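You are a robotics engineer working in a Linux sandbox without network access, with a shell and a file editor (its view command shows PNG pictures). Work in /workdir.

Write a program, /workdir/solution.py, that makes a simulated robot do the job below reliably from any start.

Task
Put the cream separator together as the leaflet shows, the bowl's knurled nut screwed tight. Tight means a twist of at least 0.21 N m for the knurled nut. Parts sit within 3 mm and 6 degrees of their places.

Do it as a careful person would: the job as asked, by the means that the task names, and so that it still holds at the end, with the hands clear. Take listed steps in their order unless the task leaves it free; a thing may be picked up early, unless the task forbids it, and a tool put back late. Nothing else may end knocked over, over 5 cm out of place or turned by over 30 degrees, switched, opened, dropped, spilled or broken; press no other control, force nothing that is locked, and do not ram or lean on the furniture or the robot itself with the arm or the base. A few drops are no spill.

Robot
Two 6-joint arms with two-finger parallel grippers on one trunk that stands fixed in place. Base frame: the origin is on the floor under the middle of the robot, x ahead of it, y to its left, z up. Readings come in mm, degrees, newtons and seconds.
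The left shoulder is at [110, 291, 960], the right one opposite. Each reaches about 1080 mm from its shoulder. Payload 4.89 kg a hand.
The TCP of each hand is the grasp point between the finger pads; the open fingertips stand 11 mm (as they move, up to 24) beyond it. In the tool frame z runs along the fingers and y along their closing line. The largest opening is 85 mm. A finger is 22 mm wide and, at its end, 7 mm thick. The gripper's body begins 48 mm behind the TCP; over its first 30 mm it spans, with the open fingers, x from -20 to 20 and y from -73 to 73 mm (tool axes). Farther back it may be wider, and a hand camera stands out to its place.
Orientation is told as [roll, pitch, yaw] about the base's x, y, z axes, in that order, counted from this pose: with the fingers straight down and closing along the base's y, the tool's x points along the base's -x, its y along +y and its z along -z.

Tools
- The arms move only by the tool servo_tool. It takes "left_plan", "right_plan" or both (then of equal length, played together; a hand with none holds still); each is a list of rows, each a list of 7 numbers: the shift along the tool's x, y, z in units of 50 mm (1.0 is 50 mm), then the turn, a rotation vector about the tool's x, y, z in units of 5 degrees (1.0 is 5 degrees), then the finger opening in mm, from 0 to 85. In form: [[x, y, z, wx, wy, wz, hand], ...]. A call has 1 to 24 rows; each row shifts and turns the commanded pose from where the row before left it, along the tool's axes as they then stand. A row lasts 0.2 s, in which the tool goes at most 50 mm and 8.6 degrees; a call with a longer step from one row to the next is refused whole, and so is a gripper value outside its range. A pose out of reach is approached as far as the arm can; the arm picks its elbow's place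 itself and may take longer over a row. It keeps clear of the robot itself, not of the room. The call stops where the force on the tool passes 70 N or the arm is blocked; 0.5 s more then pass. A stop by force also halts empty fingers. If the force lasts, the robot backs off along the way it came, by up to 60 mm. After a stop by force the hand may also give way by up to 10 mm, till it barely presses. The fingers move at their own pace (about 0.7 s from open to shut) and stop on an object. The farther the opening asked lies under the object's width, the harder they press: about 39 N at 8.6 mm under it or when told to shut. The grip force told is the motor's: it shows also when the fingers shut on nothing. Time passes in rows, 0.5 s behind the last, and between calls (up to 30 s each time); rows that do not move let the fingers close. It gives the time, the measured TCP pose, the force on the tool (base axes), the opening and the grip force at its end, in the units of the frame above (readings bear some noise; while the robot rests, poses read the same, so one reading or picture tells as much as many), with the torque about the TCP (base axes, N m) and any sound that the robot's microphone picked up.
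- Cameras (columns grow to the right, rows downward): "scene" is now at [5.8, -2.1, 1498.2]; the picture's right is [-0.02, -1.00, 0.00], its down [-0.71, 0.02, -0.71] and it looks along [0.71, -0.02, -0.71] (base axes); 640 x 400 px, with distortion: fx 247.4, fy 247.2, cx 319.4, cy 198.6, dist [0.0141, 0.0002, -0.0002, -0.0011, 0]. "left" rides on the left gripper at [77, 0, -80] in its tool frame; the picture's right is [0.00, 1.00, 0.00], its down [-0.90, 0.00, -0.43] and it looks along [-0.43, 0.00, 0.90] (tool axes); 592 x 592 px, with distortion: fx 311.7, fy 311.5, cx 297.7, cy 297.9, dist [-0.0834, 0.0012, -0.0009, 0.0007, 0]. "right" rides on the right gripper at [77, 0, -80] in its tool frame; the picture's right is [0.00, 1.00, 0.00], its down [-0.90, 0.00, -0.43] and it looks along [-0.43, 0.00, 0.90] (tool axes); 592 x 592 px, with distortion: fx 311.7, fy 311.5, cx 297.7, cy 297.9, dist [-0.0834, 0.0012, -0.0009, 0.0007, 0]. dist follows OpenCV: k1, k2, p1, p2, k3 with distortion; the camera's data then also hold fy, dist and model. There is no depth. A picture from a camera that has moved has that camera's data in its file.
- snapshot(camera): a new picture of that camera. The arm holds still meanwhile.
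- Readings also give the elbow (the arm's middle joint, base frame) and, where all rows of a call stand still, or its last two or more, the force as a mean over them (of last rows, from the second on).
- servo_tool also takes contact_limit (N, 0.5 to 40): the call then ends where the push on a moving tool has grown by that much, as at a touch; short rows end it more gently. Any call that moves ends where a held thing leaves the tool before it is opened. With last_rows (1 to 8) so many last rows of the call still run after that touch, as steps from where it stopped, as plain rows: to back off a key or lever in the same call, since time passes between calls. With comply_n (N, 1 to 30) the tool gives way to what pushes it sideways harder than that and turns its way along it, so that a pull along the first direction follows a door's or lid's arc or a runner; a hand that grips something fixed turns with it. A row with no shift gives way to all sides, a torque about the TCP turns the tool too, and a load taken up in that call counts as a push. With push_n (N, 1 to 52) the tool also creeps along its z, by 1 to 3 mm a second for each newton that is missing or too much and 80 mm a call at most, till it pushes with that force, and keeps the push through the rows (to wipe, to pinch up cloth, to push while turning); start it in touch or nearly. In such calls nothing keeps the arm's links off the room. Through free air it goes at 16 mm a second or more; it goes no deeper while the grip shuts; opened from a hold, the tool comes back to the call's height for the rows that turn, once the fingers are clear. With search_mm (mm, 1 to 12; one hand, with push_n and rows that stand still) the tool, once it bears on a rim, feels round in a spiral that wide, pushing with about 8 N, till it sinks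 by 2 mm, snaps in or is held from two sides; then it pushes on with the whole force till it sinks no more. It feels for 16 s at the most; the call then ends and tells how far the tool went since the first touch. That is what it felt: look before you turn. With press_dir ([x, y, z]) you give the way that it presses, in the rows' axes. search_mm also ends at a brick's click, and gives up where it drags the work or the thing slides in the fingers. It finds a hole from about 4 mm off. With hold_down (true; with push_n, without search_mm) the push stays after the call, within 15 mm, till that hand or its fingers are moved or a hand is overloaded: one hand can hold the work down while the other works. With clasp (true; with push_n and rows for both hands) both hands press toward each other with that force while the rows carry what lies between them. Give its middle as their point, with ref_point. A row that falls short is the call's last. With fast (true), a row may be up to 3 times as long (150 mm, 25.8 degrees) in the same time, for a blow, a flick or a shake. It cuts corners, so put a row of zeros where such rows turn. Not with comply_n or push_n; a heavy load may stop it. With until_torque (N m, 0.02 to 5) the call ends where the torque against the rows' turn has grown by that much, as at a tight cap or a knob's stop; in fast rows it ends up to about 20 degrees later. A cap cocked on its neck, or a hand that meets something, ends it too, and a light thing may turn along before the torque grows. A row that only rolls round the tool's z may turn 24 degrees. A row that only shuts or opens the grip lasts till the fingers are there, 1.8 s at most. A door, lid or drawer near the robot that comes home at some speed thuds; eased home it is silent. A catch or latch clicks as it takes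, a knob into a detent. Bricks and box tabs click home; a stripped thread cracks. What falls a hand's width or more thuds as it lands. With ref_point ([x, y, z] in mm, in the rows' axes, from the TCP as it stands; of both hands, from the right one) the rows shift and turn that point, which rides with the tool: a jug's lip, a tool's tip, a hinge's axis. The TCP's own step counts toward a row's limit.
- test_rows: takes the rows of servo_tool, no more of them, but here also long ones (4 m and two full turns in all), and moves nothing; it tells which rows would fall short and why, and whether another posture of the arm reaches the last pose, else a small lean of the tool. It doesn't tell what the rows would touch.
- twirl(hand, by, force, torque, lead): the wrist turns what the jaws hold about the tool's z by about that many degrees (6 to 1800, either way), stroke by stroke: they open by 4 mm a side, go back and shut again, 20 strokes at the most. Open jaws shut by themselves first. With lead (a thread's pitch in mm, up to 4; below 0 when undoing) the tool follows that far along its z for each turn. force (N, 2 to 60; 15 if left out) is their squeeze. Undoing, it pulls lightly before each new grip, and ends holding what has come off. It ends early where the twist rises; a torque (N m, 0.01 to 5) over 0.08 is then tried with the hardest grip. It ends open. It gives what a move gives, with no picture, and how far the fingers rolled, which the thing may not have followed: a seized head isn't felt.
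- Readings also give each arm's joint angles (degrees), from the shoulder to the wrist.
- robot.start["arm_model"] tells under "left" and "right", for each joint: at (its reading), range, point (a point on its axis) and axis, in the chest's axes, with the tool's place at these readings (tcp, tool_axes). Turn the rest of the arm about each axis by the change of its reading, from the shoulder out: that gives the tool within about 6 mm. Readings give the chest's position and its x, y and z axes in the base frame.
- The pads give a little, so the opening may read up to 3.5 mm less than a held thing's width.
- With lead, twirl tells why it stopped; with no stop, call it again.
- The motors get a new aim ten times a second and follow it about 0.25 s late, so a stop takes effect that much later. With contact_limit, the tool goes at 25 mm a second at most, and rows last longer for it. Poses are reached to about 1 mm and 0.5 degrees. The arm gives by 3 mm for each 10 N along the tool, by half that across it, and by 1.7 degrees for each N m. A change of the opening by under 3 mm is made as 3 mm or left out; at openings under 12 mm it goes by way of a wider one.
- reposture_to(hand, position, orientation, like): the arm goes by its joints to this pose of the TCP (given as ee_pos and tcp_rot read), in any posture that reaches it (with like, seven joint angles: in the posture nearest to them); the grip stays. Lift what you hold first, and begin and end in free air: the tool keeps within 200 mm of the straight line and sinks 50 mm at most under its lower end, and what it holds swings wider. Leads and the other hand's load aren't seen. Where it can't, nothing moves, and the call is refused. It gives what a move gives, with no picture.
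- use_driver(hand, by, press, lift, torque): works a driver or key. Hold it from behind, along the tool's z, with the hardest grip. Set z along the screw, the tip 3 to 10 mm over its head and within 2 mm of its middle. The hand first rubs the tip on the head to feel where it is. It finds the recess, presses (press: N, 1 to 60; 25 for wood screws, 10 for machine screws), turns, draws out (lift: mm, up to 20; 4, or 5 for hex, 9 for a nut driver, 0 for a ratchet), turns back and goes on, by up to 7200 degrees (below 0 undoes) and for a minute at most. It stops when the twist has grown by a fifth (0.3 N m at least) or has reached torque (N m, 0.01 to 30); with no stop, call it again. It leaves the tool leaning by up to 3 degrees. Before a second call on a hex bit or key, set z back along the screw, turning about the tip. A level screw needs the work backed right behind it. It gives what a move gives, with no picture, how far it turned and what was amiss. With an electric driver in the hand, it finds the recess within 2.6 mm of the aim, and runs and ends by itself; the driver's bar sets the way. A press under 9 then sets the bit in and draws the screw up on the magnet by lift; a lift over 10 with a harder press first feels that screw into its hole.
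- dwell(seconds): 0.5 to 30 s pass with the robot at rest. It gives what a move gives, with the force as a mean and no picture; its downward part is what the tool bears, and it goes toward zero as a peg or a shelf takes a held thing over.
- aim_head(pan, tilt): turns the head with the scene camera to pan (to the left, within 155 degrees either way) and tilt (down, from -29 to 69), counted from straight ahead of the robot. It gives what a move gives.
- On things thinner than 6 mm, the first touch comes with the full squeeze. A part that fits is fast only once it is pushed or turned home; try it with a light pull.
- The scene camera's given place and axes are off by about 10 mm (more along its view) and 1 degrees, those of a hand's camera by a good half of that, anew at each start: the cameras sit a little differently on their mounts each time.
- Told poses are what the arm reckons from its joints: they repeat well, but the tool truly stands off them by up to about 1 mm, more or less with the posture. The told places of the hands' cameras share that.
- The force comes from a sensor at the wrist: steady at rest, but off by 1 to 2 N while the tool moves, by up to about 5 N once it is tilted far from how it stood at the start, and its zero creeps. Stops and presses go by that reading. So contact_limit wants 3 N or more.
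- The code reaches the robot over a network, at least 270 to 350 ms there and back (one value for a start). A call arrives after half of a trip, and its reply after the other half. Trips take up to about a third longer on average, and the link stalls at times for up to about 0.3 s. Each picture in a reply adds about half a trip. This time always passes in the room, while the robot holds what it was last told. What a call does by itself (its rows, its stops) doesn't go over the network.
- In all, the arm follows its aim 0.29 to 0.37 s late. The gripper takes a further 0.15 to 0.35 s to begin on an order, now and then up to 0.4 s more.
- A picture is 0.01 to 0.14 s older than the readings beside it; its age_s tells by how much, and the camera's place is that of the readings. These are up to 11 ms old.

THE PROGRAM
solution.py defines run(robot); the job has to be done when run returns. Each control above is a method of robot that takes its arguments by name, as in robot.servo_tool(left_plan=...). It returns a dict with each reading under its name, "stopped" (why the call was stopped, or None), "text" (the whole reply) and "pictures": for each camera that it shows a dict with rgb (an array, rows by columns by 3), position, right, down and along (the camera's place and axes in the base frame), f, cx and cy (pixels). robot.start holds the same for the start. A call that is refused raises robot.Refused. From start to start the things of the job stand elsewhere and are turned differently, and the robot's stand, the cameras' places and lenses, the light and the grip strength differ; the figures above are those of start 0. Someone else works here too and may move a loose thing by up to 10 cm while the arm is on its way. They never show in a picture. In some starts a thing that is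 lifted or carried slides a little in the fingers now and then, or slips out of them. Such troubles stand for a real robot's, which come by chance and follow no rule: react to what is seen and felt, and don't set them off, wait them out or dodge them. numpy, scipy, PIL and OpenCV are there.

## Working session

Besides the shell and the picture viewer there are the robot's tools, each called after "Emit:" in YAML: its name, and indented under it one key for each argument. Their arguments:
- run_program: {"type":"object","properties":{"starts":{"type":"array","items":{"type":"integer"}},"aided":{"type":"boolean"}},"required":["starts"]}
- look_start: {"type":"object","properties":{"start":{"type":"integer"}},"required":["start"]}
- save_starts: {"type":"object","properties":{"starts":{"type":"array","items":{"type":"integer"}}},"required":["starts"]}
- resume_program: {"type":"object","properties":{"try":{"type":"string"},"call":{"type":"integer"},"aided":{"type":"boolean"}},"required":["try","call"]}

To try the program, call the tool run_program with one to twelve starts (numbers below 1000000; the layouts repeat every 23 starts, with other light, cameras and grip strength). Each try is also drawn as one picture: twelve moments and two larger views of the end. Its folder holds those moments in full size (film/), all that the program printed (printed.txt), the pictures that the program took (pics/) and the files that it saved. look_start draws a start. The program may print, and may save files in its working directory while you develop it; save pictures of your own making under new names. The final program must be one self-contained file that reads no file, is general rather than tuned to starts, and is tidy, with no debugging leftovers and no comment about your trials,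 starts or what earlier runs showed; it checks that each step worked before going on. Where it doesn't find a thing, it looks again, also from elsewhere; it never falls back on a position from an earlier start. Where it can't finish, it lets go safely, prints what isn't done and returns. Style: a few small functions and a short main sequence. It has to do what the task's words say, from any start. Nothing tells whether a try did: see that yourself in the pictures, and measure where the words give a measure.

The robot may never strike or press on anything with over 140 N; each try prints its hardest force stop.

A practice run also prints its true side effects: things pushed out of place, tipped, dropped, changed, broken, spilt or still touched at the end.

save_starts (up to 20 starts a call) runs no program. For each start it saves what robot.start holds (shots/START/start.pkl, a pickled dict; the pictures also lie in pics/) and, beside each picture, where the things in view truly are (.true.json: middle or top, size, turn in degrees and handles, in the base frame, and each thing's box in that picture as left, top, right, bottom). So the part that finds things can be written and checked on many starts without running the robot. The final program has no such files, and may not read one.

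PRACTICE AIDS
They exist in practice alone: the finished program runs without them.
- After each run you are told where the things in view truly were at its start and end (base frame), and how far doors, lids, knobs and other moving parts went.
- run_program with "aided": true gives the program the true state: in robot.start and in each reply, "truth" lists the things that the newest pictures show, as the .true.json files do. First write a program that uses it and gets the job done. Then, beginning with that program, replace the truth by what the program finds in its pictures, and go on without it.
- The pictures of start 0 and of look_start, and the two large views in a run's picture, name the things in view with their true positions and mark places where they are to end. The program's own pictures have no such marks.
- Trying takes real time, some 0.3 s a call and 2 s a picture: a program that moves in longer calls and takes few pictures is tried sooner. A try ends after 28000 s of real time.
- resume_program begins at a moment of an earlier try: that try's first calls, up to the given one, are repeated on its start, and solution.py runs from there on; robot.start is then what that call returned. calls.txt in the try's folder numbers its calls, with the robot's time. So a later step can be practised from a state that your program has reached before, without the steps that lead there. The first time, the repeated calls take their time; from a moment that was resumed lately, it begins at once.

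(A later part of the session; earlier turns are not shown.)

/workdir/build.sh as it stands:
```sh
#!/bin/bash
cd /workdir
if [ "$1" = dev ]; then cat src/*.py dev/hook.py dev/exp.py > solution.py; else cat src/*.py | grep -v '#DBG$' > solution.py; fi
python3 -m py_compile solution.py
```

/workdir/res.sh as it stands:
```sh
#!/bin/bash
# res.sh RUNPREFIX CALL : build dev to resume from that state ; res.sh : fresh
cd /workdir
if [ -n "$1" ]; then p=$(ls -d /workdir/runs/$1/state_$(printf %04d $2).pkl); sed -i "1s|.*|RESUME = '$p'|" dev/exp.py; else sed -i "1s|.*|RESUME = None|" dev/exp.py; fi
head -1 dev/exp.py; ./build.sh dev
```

```bash
cd /workdir && cat src/60_work.py
```

```text
# ---------------------------------------------------------------- moving a part

def clear_height(arm, bench, pose):
    """How low the hand may come down over a pose with the arm, itself and its load still over everything."""
    load, z = hull(arm.opening), CEILING
    if arm.hold:
        load = np.vstack([load, Thing(arm.hold.thing.shape, arm.hold.held).skin])
    while z > pose.p[2]:
        over = arm.reachable(pose.at_height(z))
        links = (arm.links(over)[:, None] + circle(45, -40, 6)).reshape(-1, 3)
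        room = bench.headroom(np.vstack([over.apply(load), links]), bench.things if arm.hold else bench.obstacles)
        if room < 3:
            return z + min(-room, 50)
        z -= min(room, 50)
    return pose.p[2]


def clear_over(arm, bench, pose):
    return arm.reachable(pose.at_height(clear_height(arm, bench, pose)))


def travel(arm, bench, goal):
    """Goes up, across and down to the goal, as high as is needed to pass over everything."""
    places, way = [arm.pose] + arm.line(arm.pose, goal, 40), []
    heights = [clear_height(arm, bench, pose) for pose in places]
    levels = np.maximum(heights[:-1], heights[1:])
    levels = np.minimum(np.maximum.accumulate(levels), np.maximum.accumulate(levels[::-1])[::-1])
    for pose, start, end in zip(places, [arm.pose.p[2], *levels], [*levels, heights[-1]]):
        way += arm.column(pose, start, end)
    if not arm.follow(way):
        raise Trouble("the hand lost its load or did not get through")
    descent = arm.column(goal, arm.pose.p[2], goal.p[2]) + [goal]
    if arm.pose.p[2] > goal.p[2] + 3 and not arm.follow(descent, contact_limit=10):
        raise Trouble("the hand lost its load or met something on its way down")


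def spot(arm, bench, thing):
    """Takes a close look at a thing; true if it stands as it was thought to."""
    view, before, level = arm.look(), copy(thing), thing.pose.p[2]
    seen = bench.refit(view, thing)
    if seen.worth < 0.6:
        for other in search(view, thing.shape, thing.middle, 15, level, 1):
            pose = other.pose if thing.shape is PEG else Pose(other.pose.at_height(level).p, thing.pose.R)
            seen = best_of([seen, bench.refit(view, Thing(thing.shape, pose), but=thing)])
    log('spot', thing.shape.name, seen.pose.p, seen.pose.p - thing.pose.p, round(seen.match, 2), round(seen.colour, 2), round(seen.share, 2)) #DBG
    if seen.worth < 0.4:
        bench.forget(thing)
        return False
    thing.pose = seen.pose
    bench.align([view], thing)
    return np.linalg.norm(thing.skin - before.skin, axis=1).max() < 8


def check_hold(plan):
    """Makes sure that the part is still in the hand and notes how it sits there; returns the picture."""
    arm, (shape, pose) = plan.arm, plan.carried
    if not plan.gripped:
        raise Trouble(f"the {shape.name} is not in the hand")
    view, pads = arm.look(), arm.pose @ upright(0, 0, fingertip(plan.grip.width) - plan.grip.depth)
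    freedom = ((4, 1, 6), (8, 12, 6)) if plan.grip.offset else ((4, 0.3, 6), (0.5, 12, 0.5))
    seen = hunt(view, shape, pose, *freedom, frame=pads)
    log('hold', shape.name, seen.pose.p - pose.p, turn_vector(seen.pose.R @ pose.R.T), round(seen.match, 2), round(seen.colour, 2), round(seen.share, 2)) #DBG
    if seen.share and seen.match < 0.3:
        raise Trouble(f"the {shape.name} is not seen in the hand")
    plan.held = arm.pose.inverse() @ (Pose(seen.pose.p, pose.R) if shape is SEAL else seen.pose)
    return view


def draw_out(bench, plan):
    """Draws a held thing out from under the pipes of the tower, so that it does not lift them."""
    arm, skin = plan.arm, plan.thing.skin
    spouts = [spout for spout in bench.stack if spout.shape in PIPES and plan.thing.middle[2] < TABLE + 70]
    load = np.vstack([skin, arm.pose.apply(hull(arm.width))])
    for reach, way in product(range(0, 150, 10), range(0, 360, 20)):
        shift = reach * towards(way) + 3 * UP
        if all(spout.off_pipe(skin + shift).min() > 12 for spout in spouts):
            if not reach:
                return
            if arm.spare(arm.pose.shifted(shift + 30 * UP)) > 3 and bench.clearance(load + shift) > 2:
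                log('draw out', shift) #DBG
                arm.move(arm.pose.shifted(3 * UP), arm.pose.shifted(shift), step=4.0, contact_limit=8)
                return


def take(bench, plan, tool):
    """Closes the fingers on the planned thing and lifts it; for a flat one, they first press on the ground."""
    arm, thing, grip = plan.arm, plan.thing, plan.grip
    arm.settle(tool)
    if grip.press:
        arm.move(tool.shifted(-8 * UP), step=1.0, contact_limit=3)
        arm.send([[0] * 6] * 4, push_n=grip.press, press_dir=(-arm.pose.R[2]).tolist())
    arm.grip(grip.width - 12)
    held = arm.pose.inverse() @ thing.pose
    plan.held = held.shifted([0, plan.held.p[1] - held.p[1], 0])
    arm.hold = plan
    draw_out(bench, plan)
    arm.move(arm.pose.shifted((30 + 0.4 * grip.press) * UP), step=6.0)
    if arm.reply["stopped"] or not plan.gripped:
        raise Trouble(f"the {thing.shape.name} did not come up")
    if not thing.fallen:
        check_hold(plan)


def hover(arm, bench, tool, rise):
    """The lowest pose, at least rise mm over the tool's, in which the wide open hand is clear of everything."""
    poses = [arm.reachable(tool.shifted(z * UP)) for z in np.arange(rise, 300, 10)]
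    return next((pose for pose in poses if bench.clearance(pose.apply(hull(85))) > 8), poses[0])


def pick(arms, bench, plan):
    """Takes the planned thing; false if it turns out to stand elsewhere."""
    arm, thing, grip = plan.arm, plan.thing, plan.grip
    log('plan', thing.shape.name, arm.side, round(thing.tilt), *arm.yaw_and_lean(plan.tool(thing.pose)), '->', *arm.yaw_and_lean(plan.tool(plan.goal)), plan.goal.p, round(Thing(thing.shape, plan.goal).tilt), 'cost', round(plan.cost), grip.width) #DBG
    park(arms[arm is arms[0]])
    tool = plan.tool(thing.pose)
    rise = max(thing.skin[:, 2].max() - tool.apply(hull(grip.width))[:, 2].min(), 0) + 8
    arm.opening = 85.0
    bench.tried.append((arm, tool.R))
    travel(arm, bench, hover(arm, bench, tool, rise + 20))
    if not thing.fallen and not spot(arm, bench, thing):
        return False
    tool = plan.tool(thing.pose)
    bench.forget(thing)
    arm.grip(grip.width + grip.play)
    ahead = tool @ upright(0, 0, -35) if thing.fallen else tool.shifted(rise * UP)
    if not arm.move(ahead, tool, step=5.0, contact_limit=5):
        raise Trouble(f"the fingers met something on the way to the {thing.shape.name}")
    take(bench, plan, tool)
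    return True


def release(plan, top):
    """Lets go and rises until the fingertips are over this height."""
    arm = plan.arm
    arm.grip(plan.grip.width + plan.grip.play)
    arm.hold = None
    rise = max(top - arm.pose.apply(hull(arm.opening))[:, 2].min(), 0)
    if not arm.move(arm.reachable(arm.pose.shifted((rise + 3) * UP)), step=10.0):
        raise Trouble(f"the hand did not come away from the {plan.thing.shape.name}")
    arm.opening = 85.0
    arm.roam(arm.pose.shifted(30 * UP))
    arm.grip(85)


def lay_down(bench, plan):
    """Sets the held thing down at the plan's goal; if that is askew, it has to be looked for again."""
    arm, thing = plan.arm, Thing(plan.thing.shape, plan.goal)
    bench.used.append(plan.goal.p)
    travel(arm, bench, arm.reachable(plan.tool(plan.goal).shifted(30 * UP)))
    if not plan.thing.fallen:
        with suppress(Trouble):
            check_hold(plan)
    arm.move(*(plan.tool(plan.goal).shifted(rise * UP) for rise in (22, -4)), step=2.0, contact_limit=3)
    if arm.pose.p[2] > plan.tool(plan.goal).p[2] + 12:
        raise Trouble(f"something is in the way of the {thing.shape.name}")
    bench.loose.append(thing)
    if plan.thing.fallen:
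        bench.forget(thing)
    release(plan, thing.skin[:, 2].max())


def nudge(arms, bench, thing):
    """Pushes a thing that cannot be taken where it lies; it then has to be looked for again."""
    arm, stroke = plan_nudge(arms, bench, thing)
    if arm is None:
        bench.forget(thing)
        raise Trouble(f"there is no way to take the {thing.shape.name}")
    log('nudge', thing.shape.name, arm.side, *arm.yaw_and_lean(stroke[0]), stroke[0].p, stroke[-1].p) #DBG
    park(arms[arm is arms[0]])
    arm.opening = 0.0
    bench.tried.append((arm, stroke[0].R))
    travel(arm, bench, hover(arm, bench, stroke[0], 50))
    bench.forget(thing)
    arm.move(stroke[0].shifted(25 * UP), stroke[0], step=4.0, contact_limit=4)
    if arm.pose.p[2] < stroke[0].p[2] + 12:
        arm.move(stroke[-1].at_height(arm.pose.p[2] + 1), step=4.0, contact_limit=8)
    arm.move(arm.reachable(arm.pose.shifted(60 * UP + 4 * unit(stroke[0].p - stroke[-1].p))), step=10.0)


def aim(bench, plan, seat):
    """Looks at the held part and at what guides it; returns the tool's pose with the part on its seat."""
    view, guide = check_hold(plan), bench.seated(seat.guide)
    seen = fit([view], *guide, (1, 1, 0), screens=[plan.carried] + [t for t in bench.stack if t is not guide])
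    log('  guide', guide.shape.name, seen.pose.p - guide.pose.p, round(seen.match, 2), round(seen.share, 2)) #DBG
    centre = seen.pose.p if seen.worth > 0.55 else guide.pose.p
    if seat.guide is not HOUSING and seat.shape is not PEG:
        centre = (centre + bench.housing.pose.p) / 2
    return plan.tool(Pose(np.r_[centre[:2], seat.height], plan.goal.R))


def insert(bench, plan, seat):
    """Lowers the held part until it is home, or as far as the fingers may go."""
    arm, above = plan.arm, seat.entry - seat.height
    floor = {SEAL: FLANGE if plan.grip.roll else FLANGE + 7, DISC: max(FLANGE, seat.height)}.get(seat.shape, TABLE)
    travel(arm, bench, plan.tool(plan.goal).shifted((above + 10) * UP))
    for attempt in range(4):
        home = aim(bench, plan, seat)
        short = max(floor - home.apply(hull(plan.grip.width))[:, 2].min(), -4)
        deep = home.p[2] + max(short, 0) + (5 if seat.shape is PEG else 2)
        arm.settle(home.shifted((above + 4) * UP))
        if short >= above - 30 or arm.move(home.shifted((max(short, 0) + 8) * UP), step=4.0, contact_limit=5):
            arm.move(home.shifted(short * UP), step=1.5, contact_limit=4)
        if arm.pose.p[2] > deep and attempt and plan.gripped:
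            arm.send([[0] * 6] * 3, push_n=6, search_mm=3, press_dir=(-arm.pose.R[2]).tolist())
            arm.move(arm.pose.at_height(home.p[2] + short), step=1.5, contact_limit=4)
        log('put', seat.shape.name, plan.carried.pose.p, 'over seat', round(arm.pose.p[2] - home.p[2], 1), 'short', round(short, 1), arm.force) #DBG
        if not plan.gripped or arm.pose.p[2] <= deep:
            return
        arm.move(arm.pose.at_height(home.p[2] + above + 8), step=6.0)
    raise Trouble(f"the {seat.shape.name} does not go in")


def sits(bench, thing, seat):
    """Whether a thing is where its seat is; a spout may still be turned a little."""
    goals = bench.goals(seat)
    turned = min(angle_between(thing.pose.R[:, 0], goal.R[:, 0]) for goal in goals)
    placed = apart(thing.pose.p, goals[0].p) < 2.5 and -6 < thing.pose.p[2] - seat.height < 3
    most_tilt = 2.2 if thing.shape in (*LARGE, PEG) else 4.5
    return placed and thing.tilt < most_tilt and turned < (4 if thing.shape is PEG else 15)


def over_seat(arm, bench, seat, yaw):
    """A pose from which the hand's camera sees a seat."""
    place = bench.goals(seat)[0].p + (seat.shape.height + 50) * UP
    return clear_over(arm, bench, Pose(place, tool_axes(arm.bearing(place) + yaw)))


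def check_seated(arm, bench, seat, goal):
    """Looks at how the part sits, from more sides if in doubt or if it is the peg, and enters it as seated."""
    shape, views = seat.shape, []
    screens = [thing for thing in bench.stack if thing.shape in (BASE, CHAMBER, TANK)]
    for yaw in (0, 80, -80):
        views.append(view_from(arm, over_seat(arm, bench, seat, yaw)) if yaw else arm.look())
        seen = best_of(fit(views, shape, goal.shifted(z * UP), (1, 1, 3), (2, 2, 3), screens) for z in (0, 3, 6, -3))
        if shape in LARGE and seen.match < 0.8:
            starts = [goal @ Pose(3 * UP, turn(5 * towards(way))) for way in range(0, 360, 45)]
            cocked = polish(views, shape, starts, screens)
            seen = cocked if cocked.match > seen.match + 0.08 else seen
        log('sits', shape.name, seen.pose.p - goal.p, turn_vector(seen.pose.R @ goal.R.T), round(seen.match, 2), round(seen.colour, 2), round(seen.share, 2)) #DBG
        doubt = not yaw and (shape is PEG or shape in LARGE and seen.match < 0.7)
        if not doubt and seen.worth > 0.3 and sits(bench, Thing(shape, seen.pose), seat):
            bench.stack.append(Thing(shape, Pose(seen.pose.at_height(seat.height).p, goal.R)))
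            return True
    bench.last_seen[shape] = goal.p
    if seen.worth > 0.5:
        bench.enter(views, Thing(shape, seen.pose))
    raise Trouble(f"the {shape.name} does not sit right")


def visit_seat(arms, bench, seat, goal):
    park(arms[0])
    travel(arms[1], bench, over_seat(arms[1], bench, seat, 0))
    return check_seated(arms[1], bench, seat, goal)


def on_pipe(seat, goal, yaw):
    """The tool's pose on a seated spout's pipe that points this way; it leans outward, away from the tank."""
    return upright(*goal.p, yaw) @ PIPE_GRIP.tool(180, 20).shifted(PIPES[seat.shape][5])


def turn_pipe(arm, seat, goal, yaw):
    """Takes a spout by its pipe and turns it to its goal."""
    way = [on_pipe(seat, goal, angle) for angle in np.linspace(yaw, heading(goal.R[:, 0]), 6)]
    arm.grip(PIPE_GRIP.width + PIPE_GRIP.play)
    if not arm.move(way[0] @ upright(0, 0, -50), way[0], step=5.0, contact_limit=5):
        raise Trouble(f"the fingers met something on the way to the pipe of the {seat.shape.name}")
    arm.grip(PIPE_GRIP.width - 4)
    arm.move(*way, step=3.0, contact_limit=8)
    arm.grip(PIPE_GRIP.width + PIPE_GRIP.play)
    arm.move(arm.pose @ upright(0, 0, -70), step=10.0)


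def see_pipe(arm, bench, seat, yaw):
    """Looks at a seated spout from about where its pipe should be; returns which way the pipe points."""
    spout, goal = bench.seated(seat.shape), bench.goals(seat)[0]
    for aside, back in ((0, 70), (-25, 120), (25, 120)):
        arm.opening = 85.0
        travel(arm, bench, arm.reachable(on_pipe(seat, goal, yaw + aside) @ upright(0, 0, -back)))
        if bench.align([arm.look()], spout):
            return heading(spout.pose.R[:, 0])
    raise Trouble(f"the pipe of the {seat.shape.name} is not seen")


def true_pipe(arms, bench, seat):
    """True if a seated spout's pipe is seen to point its way; if not, it is turned, or listed to be fitted anew."""
    goal, top = bench.goals(seat)[0], bench.stack[-1]
    due = heading(goal.R[:, 0])
    arm, other = arms if due > 0 else arms[::-1]
    park(other)
    error = wrap(see_pipe(arm, bench, seat, due) - due)
    if abs(error) < (3.5 if top.shape is PEG else 2):
        return True
    if top.shape is not seat.shape or sits(bench, top, seat):
        turn_pipe(arm, seat, goal, due + error)
    if top.shape is PEG or top.shape is seat.shape and not sits(bench, top, seat):
        bench.loose.append(bench.stack.pop())
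    return False


# ---------------------------------------------------------------- the nut

def hold_bowl(arm, bench):
    """Takes the bowl from the side, so that it cannot spin with the nut."""
    foot, table = bench.seated(BASE).pose.p, copy(bench)
    table.stack = []
    ways = [(abs(lean - 58) + abs(yaw) / 3, BOWL_GRIP.tool(arm.bearing(foot) + yaw, lean).shifted(foot))
            for lean, yaw in product((52, 58, 64), range(-60, 61, 10))]
    tool = min(ways, key=lambda way: way[0] + strain(arm, way[1], 0) + crowding(arm, table, way[1], 85, None))[1]
    log('tighten', arm.side, *arm.yaw_and_lean(tool)) #DBG
    arm.opening = 85.0
    travel(arm, bench, tool @ upright(0, 0, -65))
    if not arm.move(tool, step=5.0, contact_limit=5):
        raise Trouble("the hand cannot get at the bowl")
    arm.settle(tool)
    arm.grip(BOWL_GRIP.width - 12)
    if abs(arm.width - BOWL_GRIP.width) > 4:
        raise Trouble("the bowl is not in the hand")


def screw_nut(arm, bench):
    """Turns the nut until the wrist feels it tight and the camera sees it down on the hood."""
    def on_nut():
        return Pose(nut.pose.p + (3 + fingertip(GRIPS[NUT].width)) * UP, tool_axes(arm.bearing(nut.pose.p)))

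    nut, stiff = bench.seated(NUT), False
    for _ in range(8):
        arm.opening = 85.0
        travel(arm, bench, on_nut().shifted(35 * UP))
        view = arm.look()
        seen = best_of(fit([view], NUT, nut.pose.shifted(z * UP), (1, 1, 3), (2, 2, 0)) for z in range(-3, 5))
        log('nut', seen.pose.p, turn_vector(seen.pose.R @ nut.pose.R.T), round(seen.match, 2), round(seen.worth, 2), stiff) #DBG
        nut.pose = upright(*seen.pose.p) if seen.worth > 0.4 else nut.pose
        if stiff and nut.pose.p[2] < NUT_DOWN:
            return
        arm.grip(GRIPS[NUT].width + 16)
        arm.move(on_nut(), step=5.0, contact_limit=6)
        arm.settle(on_nut())
        height = arm.pose.p[2]
        if stiff:
            arm.read(arm.robot.twirl(hand=arm.side, by=-120, lead=-PITCH, force=40))
        arm.read(arm.robot.twirl(hand=arm.side, by=840, lead=PITCH, torque=TWIST))
        stiff = "torque" in (arm.reply["stopped"] or "")
        nut.pose = nut.pose.shifted(min(arm.pose.p[2] - height, 0) * UP)
        arm.opening = GRIPS[NUT].width + 20
        arm.move(arm.pose.shifted(20 * UP), step=10.0)
    raise Trouble("the nut does not come tight")


def tighten(arms, bench):
    """One hand holds the bowl while the other screws the nut down."""
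    turner, holder = sorted(arms, key=lambda arm: apart(arm.base, bench.housing.pose.p))
    park(turner)
    try:
        hold_bowl(holder, bench)
        screw_nut(turner, bench)
    finally:
        park(turner)
        holder.grip(85)
        holder.move(holder.pose @ upright(0, 0, -65), step=10.0)
        holder.move((holder.pose @ upright(0, 0, -40)).shifted(40 * UP))
    return True
```

```bash
cd /workdir && cat src/90_main.py; cat dev/hook.py dev/exp.py
```

```text
# ---------------------------------------------------------------- finding what is missing

def views_round(arms, bench, shape, place):
    """Views of a place from three sides, from high enough to pass over the part that may lie there."""
    arm, other = arms if place[1] > bench.housing.pose.p[1] else arms[::-1]
    park(other)
    arm.opening, views = 85.0, []
    for yaw in (-100, 0, 100):
        axes = tool_axes(arm.bearing(place) + yaw + 25 * np.sin(bench.searches), 15)
        pose = clear_over(arm, bench, Pose(np.r_[place[:2], TABLE + 25] - 80 * axes[:, 2], axes))
        travel(arm, bench, arm.reachable(pose.shifted((shape.radius + shape.height / 2) * UP)))
        views.append(arm.look())
    return views


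def as_at_rest(thing):
    """A located part, set upright and on the table or the board if it is nearly so."""
    if thing.shape is SEAL and thing.tilt > 90:
        thing.overturn()
    if thing.shape is not PEG and not thing.fallen:
        x, y, z = thing.pose.p
        thing.pose = upright(x, y, next((level for level in (TABLE, BOARD) if abs(z - level) < 3.5), z))
    return thing


def look_round(arms, bench, shape, place):
    """Looks for a missing part near a place, however it may lie."""
    for _ in range(2):
        views = views_round(arms, bench, shape, place)
        bench.take_stock(views, [shape], 0.55)
        places = bench.strays(views, shape, place) if bench.missing(shape) else []
        if not places or apart(places[0], place) < 60:
            break
        place = places[0]
    for place in places[:2]:
        seen = locate(views, ALL_ROUND[shape], place, bench.things)
        thing = as_at_rest(Thing(shape, seen.pose))
        log('located', shape.name, thing.middle, round(Thing(shape, seen.pose).tilt), seen.pose.p, round(seen.match, 2), round(seen.colour, 2), round(seen.share, 2)) #DBG
        known = any(other.shape is shape and apart(other.middle, thing.middle) < 10 for other in bench.things)
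        likely = seen.match > (0.33 if seen.colour > 0.4 else 0.45) and seen.colour > 0.15
        if likely and not known and thing.skin[:, 2].min() > TABLE - 6:
            return bench.enter(views, thing)


def review(arms, bench):
    """Looks the whole table over from new places and brings the list of loose parts up to date."""
    views, height = [], max(1060, *(thing.skin[:, 2].max() + 60 for thing in bench.obstacles))
    for arm in arms:
        park(arm, height)
    for arm in arms:
        views += overview(arm, 60 * np.sin(2.4 * bench.searches + 0.5), height)
        park(arm, height)
    bench.searches += 1
    for thing in [thing for thing in bench.loose if not thing.fallen and bench.judge(views, thing, unseen=1) < 0.35]:
        bench.forget(thing)
    bench.take_stock(views)
    return views


def find(arms, bench, shape):
    """Looks for a missing part where it was last seen, then all over the table."""
    if shape in bench.last_seen:
        look_round(arms, bench, shape, bench.last_seen[shape])
    if bench.missing(shape):
        for place in bench.strays(review(arms, bench), shape, bench.last_seen.get(shape, bench.housing.middle))[:3]:
            if bench.missing(shape):
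                look_round(arms, bench, shape, place)


# ---------------------------------------------------------------- the job

def put_back(bench, plan):
    """Lays a held thing where it stood or, if that is no place for it, on a free part of the table."""
    thing = plan.thing
    fresh = thing.pose.p[2] < TABLE + 30 and not thing.fallen and not bench.used
    for place in [thing.pose] * int(fresh) + resting_places(bench, thing):
        for pose in ways_down(thing, place, plan.held):
            if strain(plan.arm, plan.tool(pose), 30) < np.inf and hindrance(plan, bench, pose) < np.inf:
                plan.goal = pose
                return lay_down(bench, plan)
    raise Trouble(f"there is no place for the {thing.shape.name}")


def recover(arms, bench):
    """Frees the hands after a mishap; where an empty hand was stopped, something may have been moved."""
    bumped = any(arm.reply["stopped"] and not arm.hold for arm in arms)
    for arm in arms:
        if arm.hold and arm.width > arm.hold.grip.width - 3.5:
            put_back(bench, arm.hold)
        elif arm.hold:
            bench.last_seen[arm.hold.thing.shape], arm.hold = arm.hold.carried.middle, None
        if arm.pose.p[2] < 1090:
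            arm.move(arm.reachable(arm.pose.shifted(60 * UP)), step=10.0, contact_limit=15)
        arm.grip(85)
    if bumped:
        review(arms, bench)


def shift_aside(arms, bench, thing, seat):
    """Lays a thing where it can be taken for its seat; if the hands cannot get at it, makes room for them."""
    plan = plan_shift(arms, bench, thing, seat) or plan_clearing(arms, bench, thing)
    if plan is None:
        nudge(arms, bench, thing)
    elif pick(arms, bench, plan):
        lay_down(bench, plan)


def make_way(arms, bench, seat):
    """Shifts a part that the tower would put out of reach; true once it stands well."""
    for thing in bench.at_hand(seat.shape):
        return plan_seating(arms, bench.ahead_of(seat), thing, seat) or shift_aside(arms, bench, thing, seat)
    raise Trouble(f"the {seat.shape.name} is not to be found")


def reject_nut(bench, plan):
    """A nut that sinks past the start of its thread is upside down; it is laid back, to be turned over."""
    put_back(bench, plan)
    for nut in bench.at_hand(NUT):
        nut.overturn()


def install(arms, bench, seat):
    """One step of the leaflet; true once the part is seen on its seat."""
    things, goal = bench.at_hand(seat.shape), bench.goals(seat)[0]
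    for thing in things:
        if sits(bench, thing, seat):
            bench.forget(thing)
    if bench.missing(seat.shape):
        if not bench.seen_on_tower(seat.shape):
            raise Trouble(f"the {seat.shape.name} is not to be found")
        return visit_seat(arms, bench, seat, goal)
    plan = plan_seating(arms, bench, things[0], seat)
    if plan is None:
        return shift_aside(arms, bench, things[0], seat)
    if not pick(arms, bench, plan):
        return False
    insert(bench, plan, seat)
    if seat.shape is NUT and plan.carried.pose.p[2] < seat.height - 3:
        return reject_nut(bench, plan)
    release(plan, max(seat.entry, seat.height + seat.shape.height))
    return check_seated(plan.arm, bench, seat, plan.goal)


def steady(arms, bench):
    """Takes off what lies askew on the tower; true once the uppermost large part is seen to sit right."""
    for seat in TOWER[::-1]:
        for thing in bench.at_hand(seat.shape):
            aloft, guided = apart(thing.middle, bench.housing.middle) < 60, bench.seated(seat.guide)
            if aloft and seat.shape in LARGE and not (guided and sits(bench, thing, seat)):
                return shift_aside(arms, bench, thing, seat)
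            if aloft and not guided:
                bench.forget(thing)
        if seat.shape in LARGE and (top := bench.seated(seat.shape)):
            while (thing := bench.stack.pop()) is not top:
                bench.loose.append(thing)
            bench.last_seen[seat.shape] = top.middle
            return visit_seat(arms, bench, seat, top.pose)
    return True


def build_up(arms, bench, seat):
    """A step of the tower; true once the part is seen on its seat, and the pipes are seen to point their ways."""
    if bench.shaken and not steady(arms, bench):
        return False
    bench.shaken = False
    for earlier in TOWER[:TOWER.index(seat)]:
        if not bench.seated(earlier.shape):
            persist(build_up, arms, bench, earlier)
    if not (bench.seated(seat.shape) or install(arms, bench, seat)):
        return False
    spouts = [spout for spout in TOWER[:2] if bench.seated(spout.shape)]
    return seat.shape in (CHAMBER, FLOAT) or all(true_pipe(arms, bench, spout) for spout in spouts)


def persist(step, arms, bench, *details):
    """Tries a step until it has worked, and frees the hands after each mishap."""
    bench.tried, bench.used, stuck = [], [], False
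    for _ in range(16):
        try:
            if stuck:
                recover(arms, bench)
            stuck = False
            for shape in filter(bench.missing, COUNTS):
                if not bench.rides(shape):
                    find(arms, bench, shape)
            if step(arms, bench, *details):
                return
        except (Trouble, arms[0].robot.Refused) as trouble:
            print("Mishap:", trouble)
            log('MISHAP', trouble) #DBG
            stuck = bench.shaken = True
    raise Trouble("trying again did not help")


def leaflet():
    """The steps of the job, each as its name, its function and what else that takes."""
    steps = [(f"fit the {seat.shape.name}", install, seat) for seat in BOWL] + [("tighten the nut", tighten)]
    steps += [(f"get the {seat.shape.name} within reach", make_way, seat) for seat in TOWER[1:]]
    return steps + [(f"fit the {seat.shape.name}", build_up, seat) for seat in TOWER]


def let_go(arm):
    """Sets down what the hand may still hold, and takes the hand away."""
    with suppress(Trouble, arm.robot.Refused):
        if arm.hold:
            arm.move(arm.pose.at_height(TABLE), step=3.0, contact_limit=4)
            release(arm.hold, arm.pose.p[2] + 30)
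        park(arm)


def run(robot):
    arms, steps = [Arm(robot, side) for side in ("left", "right")], leaflet()
    try:
        bench = survey(arms)
        while steps:
            _, step, *details = steps[0]
            persist(step, arms, bench, *details)
            steps.pop(0)
        print("The separator is put together.")
    except (Trouble, robot.Refused) as trouble:
        print(f"Stopped, as {trouble}. Not done:", ", ".join(name for name, *_ in steps))
    for arm in arms:
        let_go(arm)


import pickle, io, json, os, sys, time, traceback
np.set_printoptions(precision=2, suppress=True, linewidth=200)
_LOG = open('log.txt', 'a')
def log(*a): print(*a, file=_LOG, flush=True)
CAP = [9999]
class Spy:
    def __init__(s, robot, n=0): s.r = robot; s.start = robot.start; s.Refused = robot.Refused; s.n = n; s.last = dict(robot.start); s.seen = {}
    def __getattr__(s, name):
        def call(**kw):
            if s.n > CAP[0]: raise RuntimeError('cap')
            r = getattr(s.r, name)(**kw); s.n += 1
            side = kw.get('hand') or kw.get('camera') or ('left' if 'left_plan' in kw else 'right')
            if name == 'snapshot':
                p = r['pictures'][side]
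                if side != 'scene':
                    pickle.dump((side, {k: v for k, v in p.items() if k != 'rgb'}, cv2.imencode('.png', p['rgb'])[1], {k: v for k, v in s.last.items() if k != 'pictures'}), open(f'v{s.n:04d}.pkl', 'wb'))
                log(f'  #{s.n} snap {side}')
            elif side + '_ee_pos' in r:
                s.last.update(r); o = {k: v for k, v in kw.items() if 'plan' not in k}
                extra = [l[:230] for l in r['text'].split('\n') if not l.startswith(('left', 'right', 'time', 'chest', 'head')) and not (r['stopped'] and r['stopped'][:30] in l)]
                log(f"  #{s.n} {name[:5]} {side[0]} t{r['time']} {r[side+'_ee_pos']} {r[side+'_tcp_rot']} F{r[side+'_force']} M{r[side+'_moment']} w{r[side+'_grip_width']} g{r[side+'_gripper_force']}", o or '', (r['stopped'] or '')[:110], extra or '')
            if r.get('truth') and name == 'snapshot':
                T = r['truth']; T = T['things'] if isinstance(T, dict) else T
                for nm in {t['name'] for t in T}: s.seen[nm] = [t for t in T if t['name'] == nm]
                with open('truth.txt', 'a') as f: print(json.dumps([s.n, [(t['name'], t.get('centre'), t.get('tilt'), t.get('yaw')) for t in T]]), file=f)
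            return r
        return call
class _P(pickle.Pickler):
    def persistent_id(s, o):
        if isinstance(o, Spy): return ('robot',)
        if isinstance(o, Shape): return ('shape', o.name)
        if isinstance(o, type) and globals().get(o.__name__) is o and o.__module__ == Pose.__module__: return ('class', o.__name__)
def save_state(robot, state, tag):
    with open(f'state_{robot.n:04d}.pkl', 'wb') as f: _P(f).dump(state)
    log(f'=== {tag} state at call {robot.n}')
def load_state(robot, path):
    class U(pickle.Unpickler):
        def persistent_load(s, i):
            if i[0] == 'robot': return robot
            if i[0] == 'class': return globals()[i[1]]
            return next(v for v in globals().values() if isinstance(v, Shape) and v.name == i[1])
    return U(open(path, 'rb')).load()
RESUME = None
SURVEY_ONLY = False
LAB = True
_run, _survey, _persist, _travel, _leaflet, _find = run, survey, persist, travel, leaflet, find
_count = [0, 0]
_drop = {'due': None}
def survey(arms):
    robot = arms[0].robot
    if RESUME:
        robot.n = int(RESUME[-8:-4]); state = load_state(robot, RESUME); arms[:] = state[0]; bench = state[1]
        _count[1] = json.load(open('/workdir/dev/lab.json')).get('count', state[2]); bench.__dict__.setdefault('shaken', True)
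        for arm in arms: arm.read(robot.start)
        return bench
    bench = _survey(arms)
    log([a.mount for a in arms], bench.facing)
    log([(t.shape.name, t.pose.p[:2].round(1).tolist()) for t in bench.loose])
    save_state(robot, (arms, bench, 0), 'survey')
    if SURVEY_ONLY: raise Trouble(f'survey {len(bench.loose)} {bench.facing:.1f}')
    return bench
def leaflet():
    steps = _leaflet()
    if LAB and _drop['mode'] == 'bowl':
        BOWL[8].height = 853.4
        steps = steps[:4] + steps[8:12]
    if LAB and _drop['mode'] == 'tower':
        steps = steps[12:]
    return steps
def travel(arm, bench, goal):
    if not (arm.hold and _drop['due']): return _travel(arm, bench, goal)
    share, _drop['due'], whole = _drop['due'], None, arm.follow
    def follow(way, **kw):
        far = np.cumsum([np.linalg.norm(b.p - a.p) for a, b in zip([arm.pose] + way, way)])
        k = max(int(np.searchsorted(far, share * far[-1])), 1); shut = arm.opening
        if k > 2: whole(way[:k - 2])
        arm.opening = arm.hold.grip.width + 24
        whole(way[max(k - 2, 0):k + 1]); log('DROP', arm.hold.thing.shape.name, round(share, 2), arm.hold.carried.middle)
        arm.grip(shut)
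        return False
    arm.follow = follow
    try: _travel(arm, bench, goal)
    finally: del arm.follow
_release = release
def release(plan, top):
    if LAB and plan.thing.shape is PEG and plan.goal.p[2] > 900 and _drop.pop('tip', False):
        arm = plan.arm; tip = upright(*plan.goal.p); a = _drop['rng'].uniform(0, 360)
        arm.move(tip @ Pose(0 * UP, turn(3.2 * towards(a))) @ tip.inverse() @ arm.pose, step=2.0); log('TIPPED', round(a))
    _release(plan, top)
def find(arms, bench, shape):
    n = arms[0].robot.n; t0 = time.process_time(); _find(arms, bench, shape); things = bench.at_hand(shape)
    if arms[0].robot.n > n:
        log('FOUND', shape.name, [(t.middle.round(1).tolist(), round(t.tilt)) for t in things[:2]], 'cpu', round(time.process_time() - t0))
        log('TRUE', [(t['centre'], t['tilt'], t['yaw']) for t in arms[0].robot.seen.get(shape.name, [])])
        save_state(arms[0].robot, (arms, bench, _count[0] - 1), 'found')
def persist(step, arms, bench, *details):
    if _drop.get('inside'):
        _persist(step, arms, bench, *details); save_state(arms[0].robot, (arms, bench, _count[0] - 1), 'nested ' + details[0].shape.name); return
    _drop['inside'] = True
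    try: persist_outer(step, arms, bench, *details)
    finally: _drop['inside'] = False
def persist_outer(step, arms, bench, *details):
    _count[0] += 1
    if _count[0] <= _count[1]: return
    n = arms[0].robot.n
    if LAB and step in (install, build_up) and not RESUME and _drop['mode'] != 'none' and _drop['rng'].random() < _drop['p'] * {SKIM: 2, CREAM: 2, FLOAT: 0.5, PEG: 0.6}.get(details[0].shape, 1): _drop['due'] = _drop['rng'].uniform(0.1, 0.97)
    try: _persist(step, arms, bench, *details)
    except Trouble:
        if not LAB or step not in (install, build_up) or details[0].shape in (BASE, SKIM, CREAM, CHAMBER, TANK): raise
        log('=== FAILED', details[0].shape.name); print('FAILED', details[0].shape.name); recover(arms, bench)
        if details[0].shape is DISC: COUNTS[DISC] -= max(bench.missing(DISC), 0)
    if arms[0].robot.n > n: save_state(arms[0].robot, (arms, bench, _count[0]), step.__name__ + ' ' + ' '.join(d.shape.name for d in details))
def run(robot):
    seed = int(abs(robot.start['left_ee_pos'][0] * 10) + abs(robot.start['right_ee_pos'][1] * 10))
    lab = json.load(open('/workdir/dev/lab.json')); mode = lab['modes'][seed % len(lab['modes'])]
    _drop.update(rng=np.random.default_rng(seed), mode=mode, p=lab[mode], tip=(seed // 2) % 2 < lab['tip'])
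    if RESUME and LAB: _drop['mode'] = open(os.path.dirname(RESUME) + '/log.txt').readline().split()[1]
    log('MODE', _drop['mode'])
    if LAB: CAP[0] = lab['cap'] + (int(RESUME[-8:-4]) if RESUME else 0)
    try: _run(Spy(robot))
    except Exception as e: log(traceback.format_exc()); print('CRASH', repr(e))
```

```bash
cd /workdir && ls runs/030_start5/ | grep state; grep -n "===\|DROP\|MISHAP\|FOUND\|TRUE" runs/030_start5/log.txt | cut -c1-220 | head -50; echo '{"modes": ["tower"], "bowl": 0.7, "tower": 0.45, "tip": 0, "cap": 420}' > dev/lab.json; ./res.sh 030_start5 314
```

```text
state_0035.pkl
state_0053.pkl
state_0078.pkl
state_0107.pkl
state_0161.pkl
state_0182.pkl
state_0203.pkl
state_0223.pkl
state_0246.pkl
state_0265.pkl
state_0292.pkl
state_0314.pkl
state_0386.pkl
74:=== survey state at call 35
97:=== make_way tap peg state at call 53
132:=== build_up skim milk spout state at call 78
149:DROP cream spout 0.87 [ 751.31 -101.21  936.47]
151:MISHAP the hand lost its load or did not get through
172:FOUND cream spout [([734.9, -169.0, 802.5], 90)] cpu 24
173:TRUE [([773.0, -168.0, 787.0], 90, 3.0)]
174:=== found state at call 107
243:=== build_up cream spout state at call 161
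258:DROP float chamber 0.27 [ 757.23 -393.3   886.7 ]
260:MISHAP the hand lost its load or did not get through
271:FOUND float chamber [([755.8, -422.2, 763.6], 0)] cpu 2
272:TRUE [([757.0, -423.0, 763.0], 0, 87.0)]
273:=== found state at call 182
303:=== build_up float chamber state at call 203
317:DROP float 0.35 [938.65 -90.42 939.75]
319:MISHAP the hand lost its load or did not get through
331:FOUND float [([936.6, -87.8, 763.2], 99)] cpu 8
332:TRUE [([938.0, -89.0, 762.0], 97, -118.0)]
333:=== found state at call 223
360:FOUND float [([880.5, -318.2, 756.0], 0)] cpu 2
361:TRUE [([881.0, -319.0, 756.0], 0, 167.0)]
362:=== found state at call 246
389:=== build_up float state at call 265
426:=== build_up milk tank state at call 292
441:DROP tap peg 0.25 [ 907.3  -159.43  906.73]
443:MISHAP the hand lost its load or did not get through
456:FOUND tap peg [([908.9, -163.1, 746.7], 89)] cpu 2
457:TRUE [([911.0, -164.0, 747.0], 89, 122.0)]
458:=== found state at call 314
468:MISHAP the milk tank does not sit right
551:FOUND milk tank [] cpu 214
552:TRUE [([279.0, 342.0, 63.0], 44, -158.0)]
553:=== found state at call 386
564:MISHAP the float chamber does not sit right
RESUME = '/workdir/runs/030_start5/state_0314.pkl'
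```

Emit:
resume_program:
  try: "030_start5"
  call: 314
  aided: true

```text
start 5: the program ran to its end; ended at 971 s after 33 calls; force stops 0; side effects: none; picture: runs/031_start5/film.png
truly, at the start (base frame, mm): bowl base middle [792.0, 430.0, 781.0], turned 87.0 degrees; rubber seal middle [829.0, 206.0, 766.0], turned -87.0 degrees; cone disc middle [663.0, 113.0, 771.0], turned -87.0 degrees; cone disc middle [659.0, 198.0, 771.0], turned -87.0 degrees; cone disc middle [655.0, 282.0, 771.0], turned -87.0 degrees; cone disc middle [748.0, 117.0, 771.0], turned -87.0 degrees; cone disc middle [744.0, 202.0, 771.0], turned -87.0 degrees; cone disc middle [740.0, 287.0, 771.0], turned -87.0 degrees; necked top disc middle [833.0, 121.0, 778.0], turned -87.0 degrees; bowl hood middle [670.0, 422.0, 768.0], turned 83.0 degrees; skim milk spout middle [670.0, -293.0, 777.0], turned 89.0 degrees; cream spout middle [912.0, -281.0, 765.0], turned 54.0 degrees; float chamber middle [760.0, -486.0, 763.0], turned 83.0 degrees; float middle [956.0, -93.0, 756.0], turned 26.0 degrees; milk tank middle [971.0, -536.0, 791.0], turned -156.0 degrees; tap peg middle [888.0, 40.0, 747.0], turned -45.0 degrees
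truly, at the end (base frame, mm): bowl base middle [792.0, 430.0, 781.0], turned 87.0 degrees; rubber seal middle [829.0, 206.0, 766.0], turned -87.0 degrees; cone disc middle [663.0, 113.0, 771.0], turned -87.0 degrees; cone disc middle [659.0, 198.0, 771.0], turned -87.0 degrees; cone disc middle [655.0, 282.0, 771.0], turned -87.0 degrees; cone disc middle [748.0, 117.0, 771.0], turned -87.0 degrees; cone disc middle [744.0, 202.0, 771.0], turned -87.0 degrees; cone disc middle [740.0, 287.0, 771.0], turned -87.0 degrees; necked top disc middle [833.0, 121.0, 778.0], turned -87.0 degrees; bowl hood middle [670.0, 422.0, 768.0], turned 83.0 degrees; skim milk spout middle [752.0, -9.0, 854.0], turned -91.0 degrees; cream spout middle [751.0, -90.0, 898.0], turned -90.0 degrees; float chamber middle [750.0, -50.0, 939.0], turned 96.0 degrees; milk tank middle [750.0, -50.0, 1002.0], turned -138.0 degrees; tap peg middle [750.0, -50.0, 1027.0], turned -90.0 degrees; knurled nut middle [644.0, -133.0, 746.0], turned -86.0 degrees
The separator is put together.
```

```bash
cd /workdir && grep -v "^  #" runs/031_start5/log.txt | cut -c1-200 | head -40; grep -n "===\|DROP\|MISHAP\|FOUND\|TRUE" runs/030_start19/log.txt | cut -c1-200 | head -40;  grep -n "===\|DROP\|MISHAP\|FOUND\|TRUE" runs/030_start8/log.txt | cut -c1-200 | head -40
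```

```text
MODE tower
sits milk tank [-0.07 -0.05  0.08] [-0.12 -0.04  0.01] 0.87 1.0 0.89
plan tap peg right 89 -147.81369417698923 [-0. 35.  0.] -> -0.008012370810945413 [  0.   -54.41   0.  ] [748.67 -49.79 967.  ] 0 cost 26 37.4
spot tap peg [ 961.23 -131.33  746.06] [ 1.53 -0.22 -0.  ] 0.97 0.68 1.0
hold tap peg [ 0.69 -0.24 -1.13] [-0.74  1.04 -0.2 ] 0.97 0.6 0.92
hold tap peg [ 0.19 -0.18  0.4 ] [-0.07 -0.12 -0.03] 0.97 0.68 0.92
  guide milk tank [ 0.09  0.17 -0.  ] 0.74 0.95
put tap peg [748.81 -49.58 966.61] over seat -0.4 short -4 [ 1.2 -1.  -0.3]
sits tap peg [-0.17  0.32 -0.49] [-0.13  0.12  0.02] 0.72 0.57 1.0
sits tap peg [-0.31  0.35 -0.42] [-0.1   0.08  0.03] 0.68 0.49 1.0
  pipe skim milk spout 88.0 by 0.0 0.91
  pipe cream spout -90.7 by 0.0 0.81
=== build_up tap peg state at call 346
75:=== survey state at call 35
98:=== make_way tap peg state at call 53
113:DROP skim milk spout 0.13 [ 663.81 -172.77  848.1 ]
115:MISHAP the hand lost its load or did not get through
129:FOUND skim milk spout [([629.0, -201.0, 777.0], 0)] cpu 4
130:TRUE [([621.0, -240.0, 777.0], 0, 79.0)]
131:=== found state at call 75
167:=== build_up skim milk spout state at call 101
180:MISHAP the cream spout did not come up
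193:FOUND cream spout [([777.2, -204.3, 765.0], 0)] cpu 2
194:TRUE [([778.0, -245.0, 765.0], 0, -89.0)]
195:=== found state at call 120
213:DROP cream spout 0.65 [ 763.65 -101.27  936.27]
215:MISHAP the hand lost its load or did not get through
227:FOUND cream spout [([786.4, -189.4, 765.0], 0)] cpu 2
228:TRUE [([796.0, -229.0, 765.0], 0, -77.0)]
229:=== found state at call 142
270:=== build_up cream spout state at call 171
296:=== build_up float chamber state at call 189
325:=== build_up float state at call 210
361:=== build_up milk tank state at call 236
378:DROP tap peg 0.72 [ 732.87  117.25 1040.78]
380:MISHAP the hand lost its load or did not get through
391:FOUND tap peg [([863.0, 60.9, 746.7], 89)] cpu 2
392:TRUE [([863.0, 61.0, 747.0], 89, -159.0)]
393:=== found state at call 258
402:MISHAP the hand lost its load or met something on its way down
431:MISHAP the milk tank does not sit right
462:MISHAP the float chamber does not sit right
536:=== nested float chamber state at call 369
551:MISHAP the hand lost its load or met something on its way down
595:=== nested float state at call 414
63:=== survey state at call 35
85:=== make_way tap peg state at call 52
102:DROP skim milk spout 0.17 [ 660.36 -294.07  842.14]
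104:MISHAP the hand lost its load or did not get through
116:FOUND skim milk spout [([708.3, -316.8, 777.0], 0)] cpu 4
117:TRUE [([691.0, -352.0, 777.0], 0, 65.0)]
118:=== found state at call 74
154:=== build_up skim milk spout state at call 100
174:DROP cream spout 0.32 [ 945.08 -236.49  880.91]
176:MISHAP the hand lost its load or did not get through
188:FOUND cream spout [([985.4, -307.4, 765.0], 0)] cpu 3
189:TRUE [([945.0, -313.0, 765.0], 0, -172.0)]
190:=== found state at call 125
231:=== build_up cream spout state at call 154
257:=== build_up float chamber state at call 172
285:=== build_up float state at call 192
299:DROP milk tank 0.84 [ 794.92 -176.01 1034.25]
301:MISHAP the hand lost its load or did not get through
312:FOUND milk tank [([811.1, -272.1, 791.4], 0)] cpu 3
313:TRUE [([811.0, -272.0, 791.0], 0, -169.0)]
314:=== found state at call 212
329:MISHAP the float does not sit right
359:FOUND float [] cpu 20
360:TRUE [([749.0, -97.0, 947.0], 5, -25.0)]
361:=== found state at call 247
376:=== nested float state at call 257
426:MISHAP the milk tank does not sit right
450:FOUND milk tank [([877.4, -361.5, 791.4], 0)] cpu 4
451:TRUE [([877.0, -361.0, 791.0], 0, -107.0)]
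452:=== found state at call 314
462:MISHAP the float chamber does not sit right
472:MISHAP the fingers met something on the way to the float
526:FOUND float [] cpu 36
527:TRUE [([744.0, -98.0, 946.0], 6, -29.0)]
528:=== found state at call 374
549:FOUND float chamber [([719.1, -520.0, 763.6], 0)] cpu 3
550:TRUE [([719.0, -520.0, 763.0], 0, -10.0)]
551:=== found state at call 392
576:FOUND float [] cpu 3
577:TRUE [([718.0, -516.0, 767.0], 0, -99.0)]
```

```bash
cd /workdir && echo '{"modes": ["tower"], "bowl": 0.7, "tower": 0.45, "tip": 0, "cap": 220}' > dev/lab.json; ./res.sh 030_start8 212
```

```text
RESUME = '/workdir/runs/030_start8/state_0212.pkl'
```

Emit:
resume_program:
  try: "030_start8"
  call: 212
  aided: true

```text
start 8: the program ran to its end; ended at 1009 s after 194 calls; force stops 0; side effects: none; picture: runs/032_start8/film.png
truly, at the start (base frame, mm): bowl base middle [673.0, 370.0, 781.0], turned 43.0 degrees; rubber seal middle [825.0, 155.0, 766.0], turned -94.0 degrees; cone disc middle [650.0, 81.0, 771.0], turned -94.0 degrees; cone disc middle [655.0, 166.0, 771.0], turned -94.0 degrees; cone disc middle [661.0, 251.0, 771.0], turned -94.0 degrees; cone disc middle [735.0, 76.0, 771.0], turned -94.0 degrees; cone disc middle [740.0, 161.0, 771.0], turned -94.0 degrees; cone disc middle [746.0, 246.0, 771.0], turned -94.0 degrees; necked top disc middle [820.0, 71.0, 778.0], turned -94.0 degrees; bowl hood middle [783.0, 450.0, 768.0], turned 110.0 degrees; skim milk spout middle [672.0, -362.0, 777.0], turned 82.0 degrees; cream spout middle [940.0, -280.0, 765.0], turned -158.0 degrees; float chamber middle [726.0, -580.0, 763.0], turned 43.0 degrees; float middle [620.0, -154.0, 756.0], turned -11.0 degrees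; milk tank middle [978.0, -519.0, 791.0], turned 83.0 degrees; tap peg middle [908.0, 289.0, 747.0], turned 20.0 degrees
truly, at the end (base frame, mm): bowl base middle [673.0, 370.0, 781.0], turned 43.0 degrees; rubber seal middle [825.0, 155.0, 766.0], turned -94.0 degrees; cone disc middle [650.0, 81.0, 771.0], turned -94.0 degrees; cone disc middle [655.0, 166.0, 771.0], turned -94.0 degrees; cone disc middle [661.0, 251.0, 771.0], turned -94.0 degrees; cone disc middle [735.0, 76.0, 771.0], turned -94.0 degrees; cone disc middle [740.0, 161.0, 771.0], turned -94.0 degrees; cone disc middle [746.0, 246.0, 771.0], turned -94.0 degrees; necked top disc middle [820.0, 71.0, 778.0], turned -94.0 degrees; bowl hood middle [783.0, 450.0, 768.0], turned 110.0 degrees; skim milk spout middle [751.0, -61.0, 854.0], turned -90.0 degrees; cream spout middle [751.0, -139.0, 898.0], turned -90.0 degrees; float chamber middle [750.0, -99.0, 939.0], turned 52.0 degrees; milk tank middle [751.0, -100.0, 1002.0], turned -149.0 degrees; tap peg middle [751.0, -100.0, 1027.0], turned 90.0 degrees; knurled nut middle [896.0, -117.0, 746.0], turned -65.0 degrees
Mishap: the float chamber does not sit right
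Mishap: the cream spout does not sit right
The separator is put together.
```

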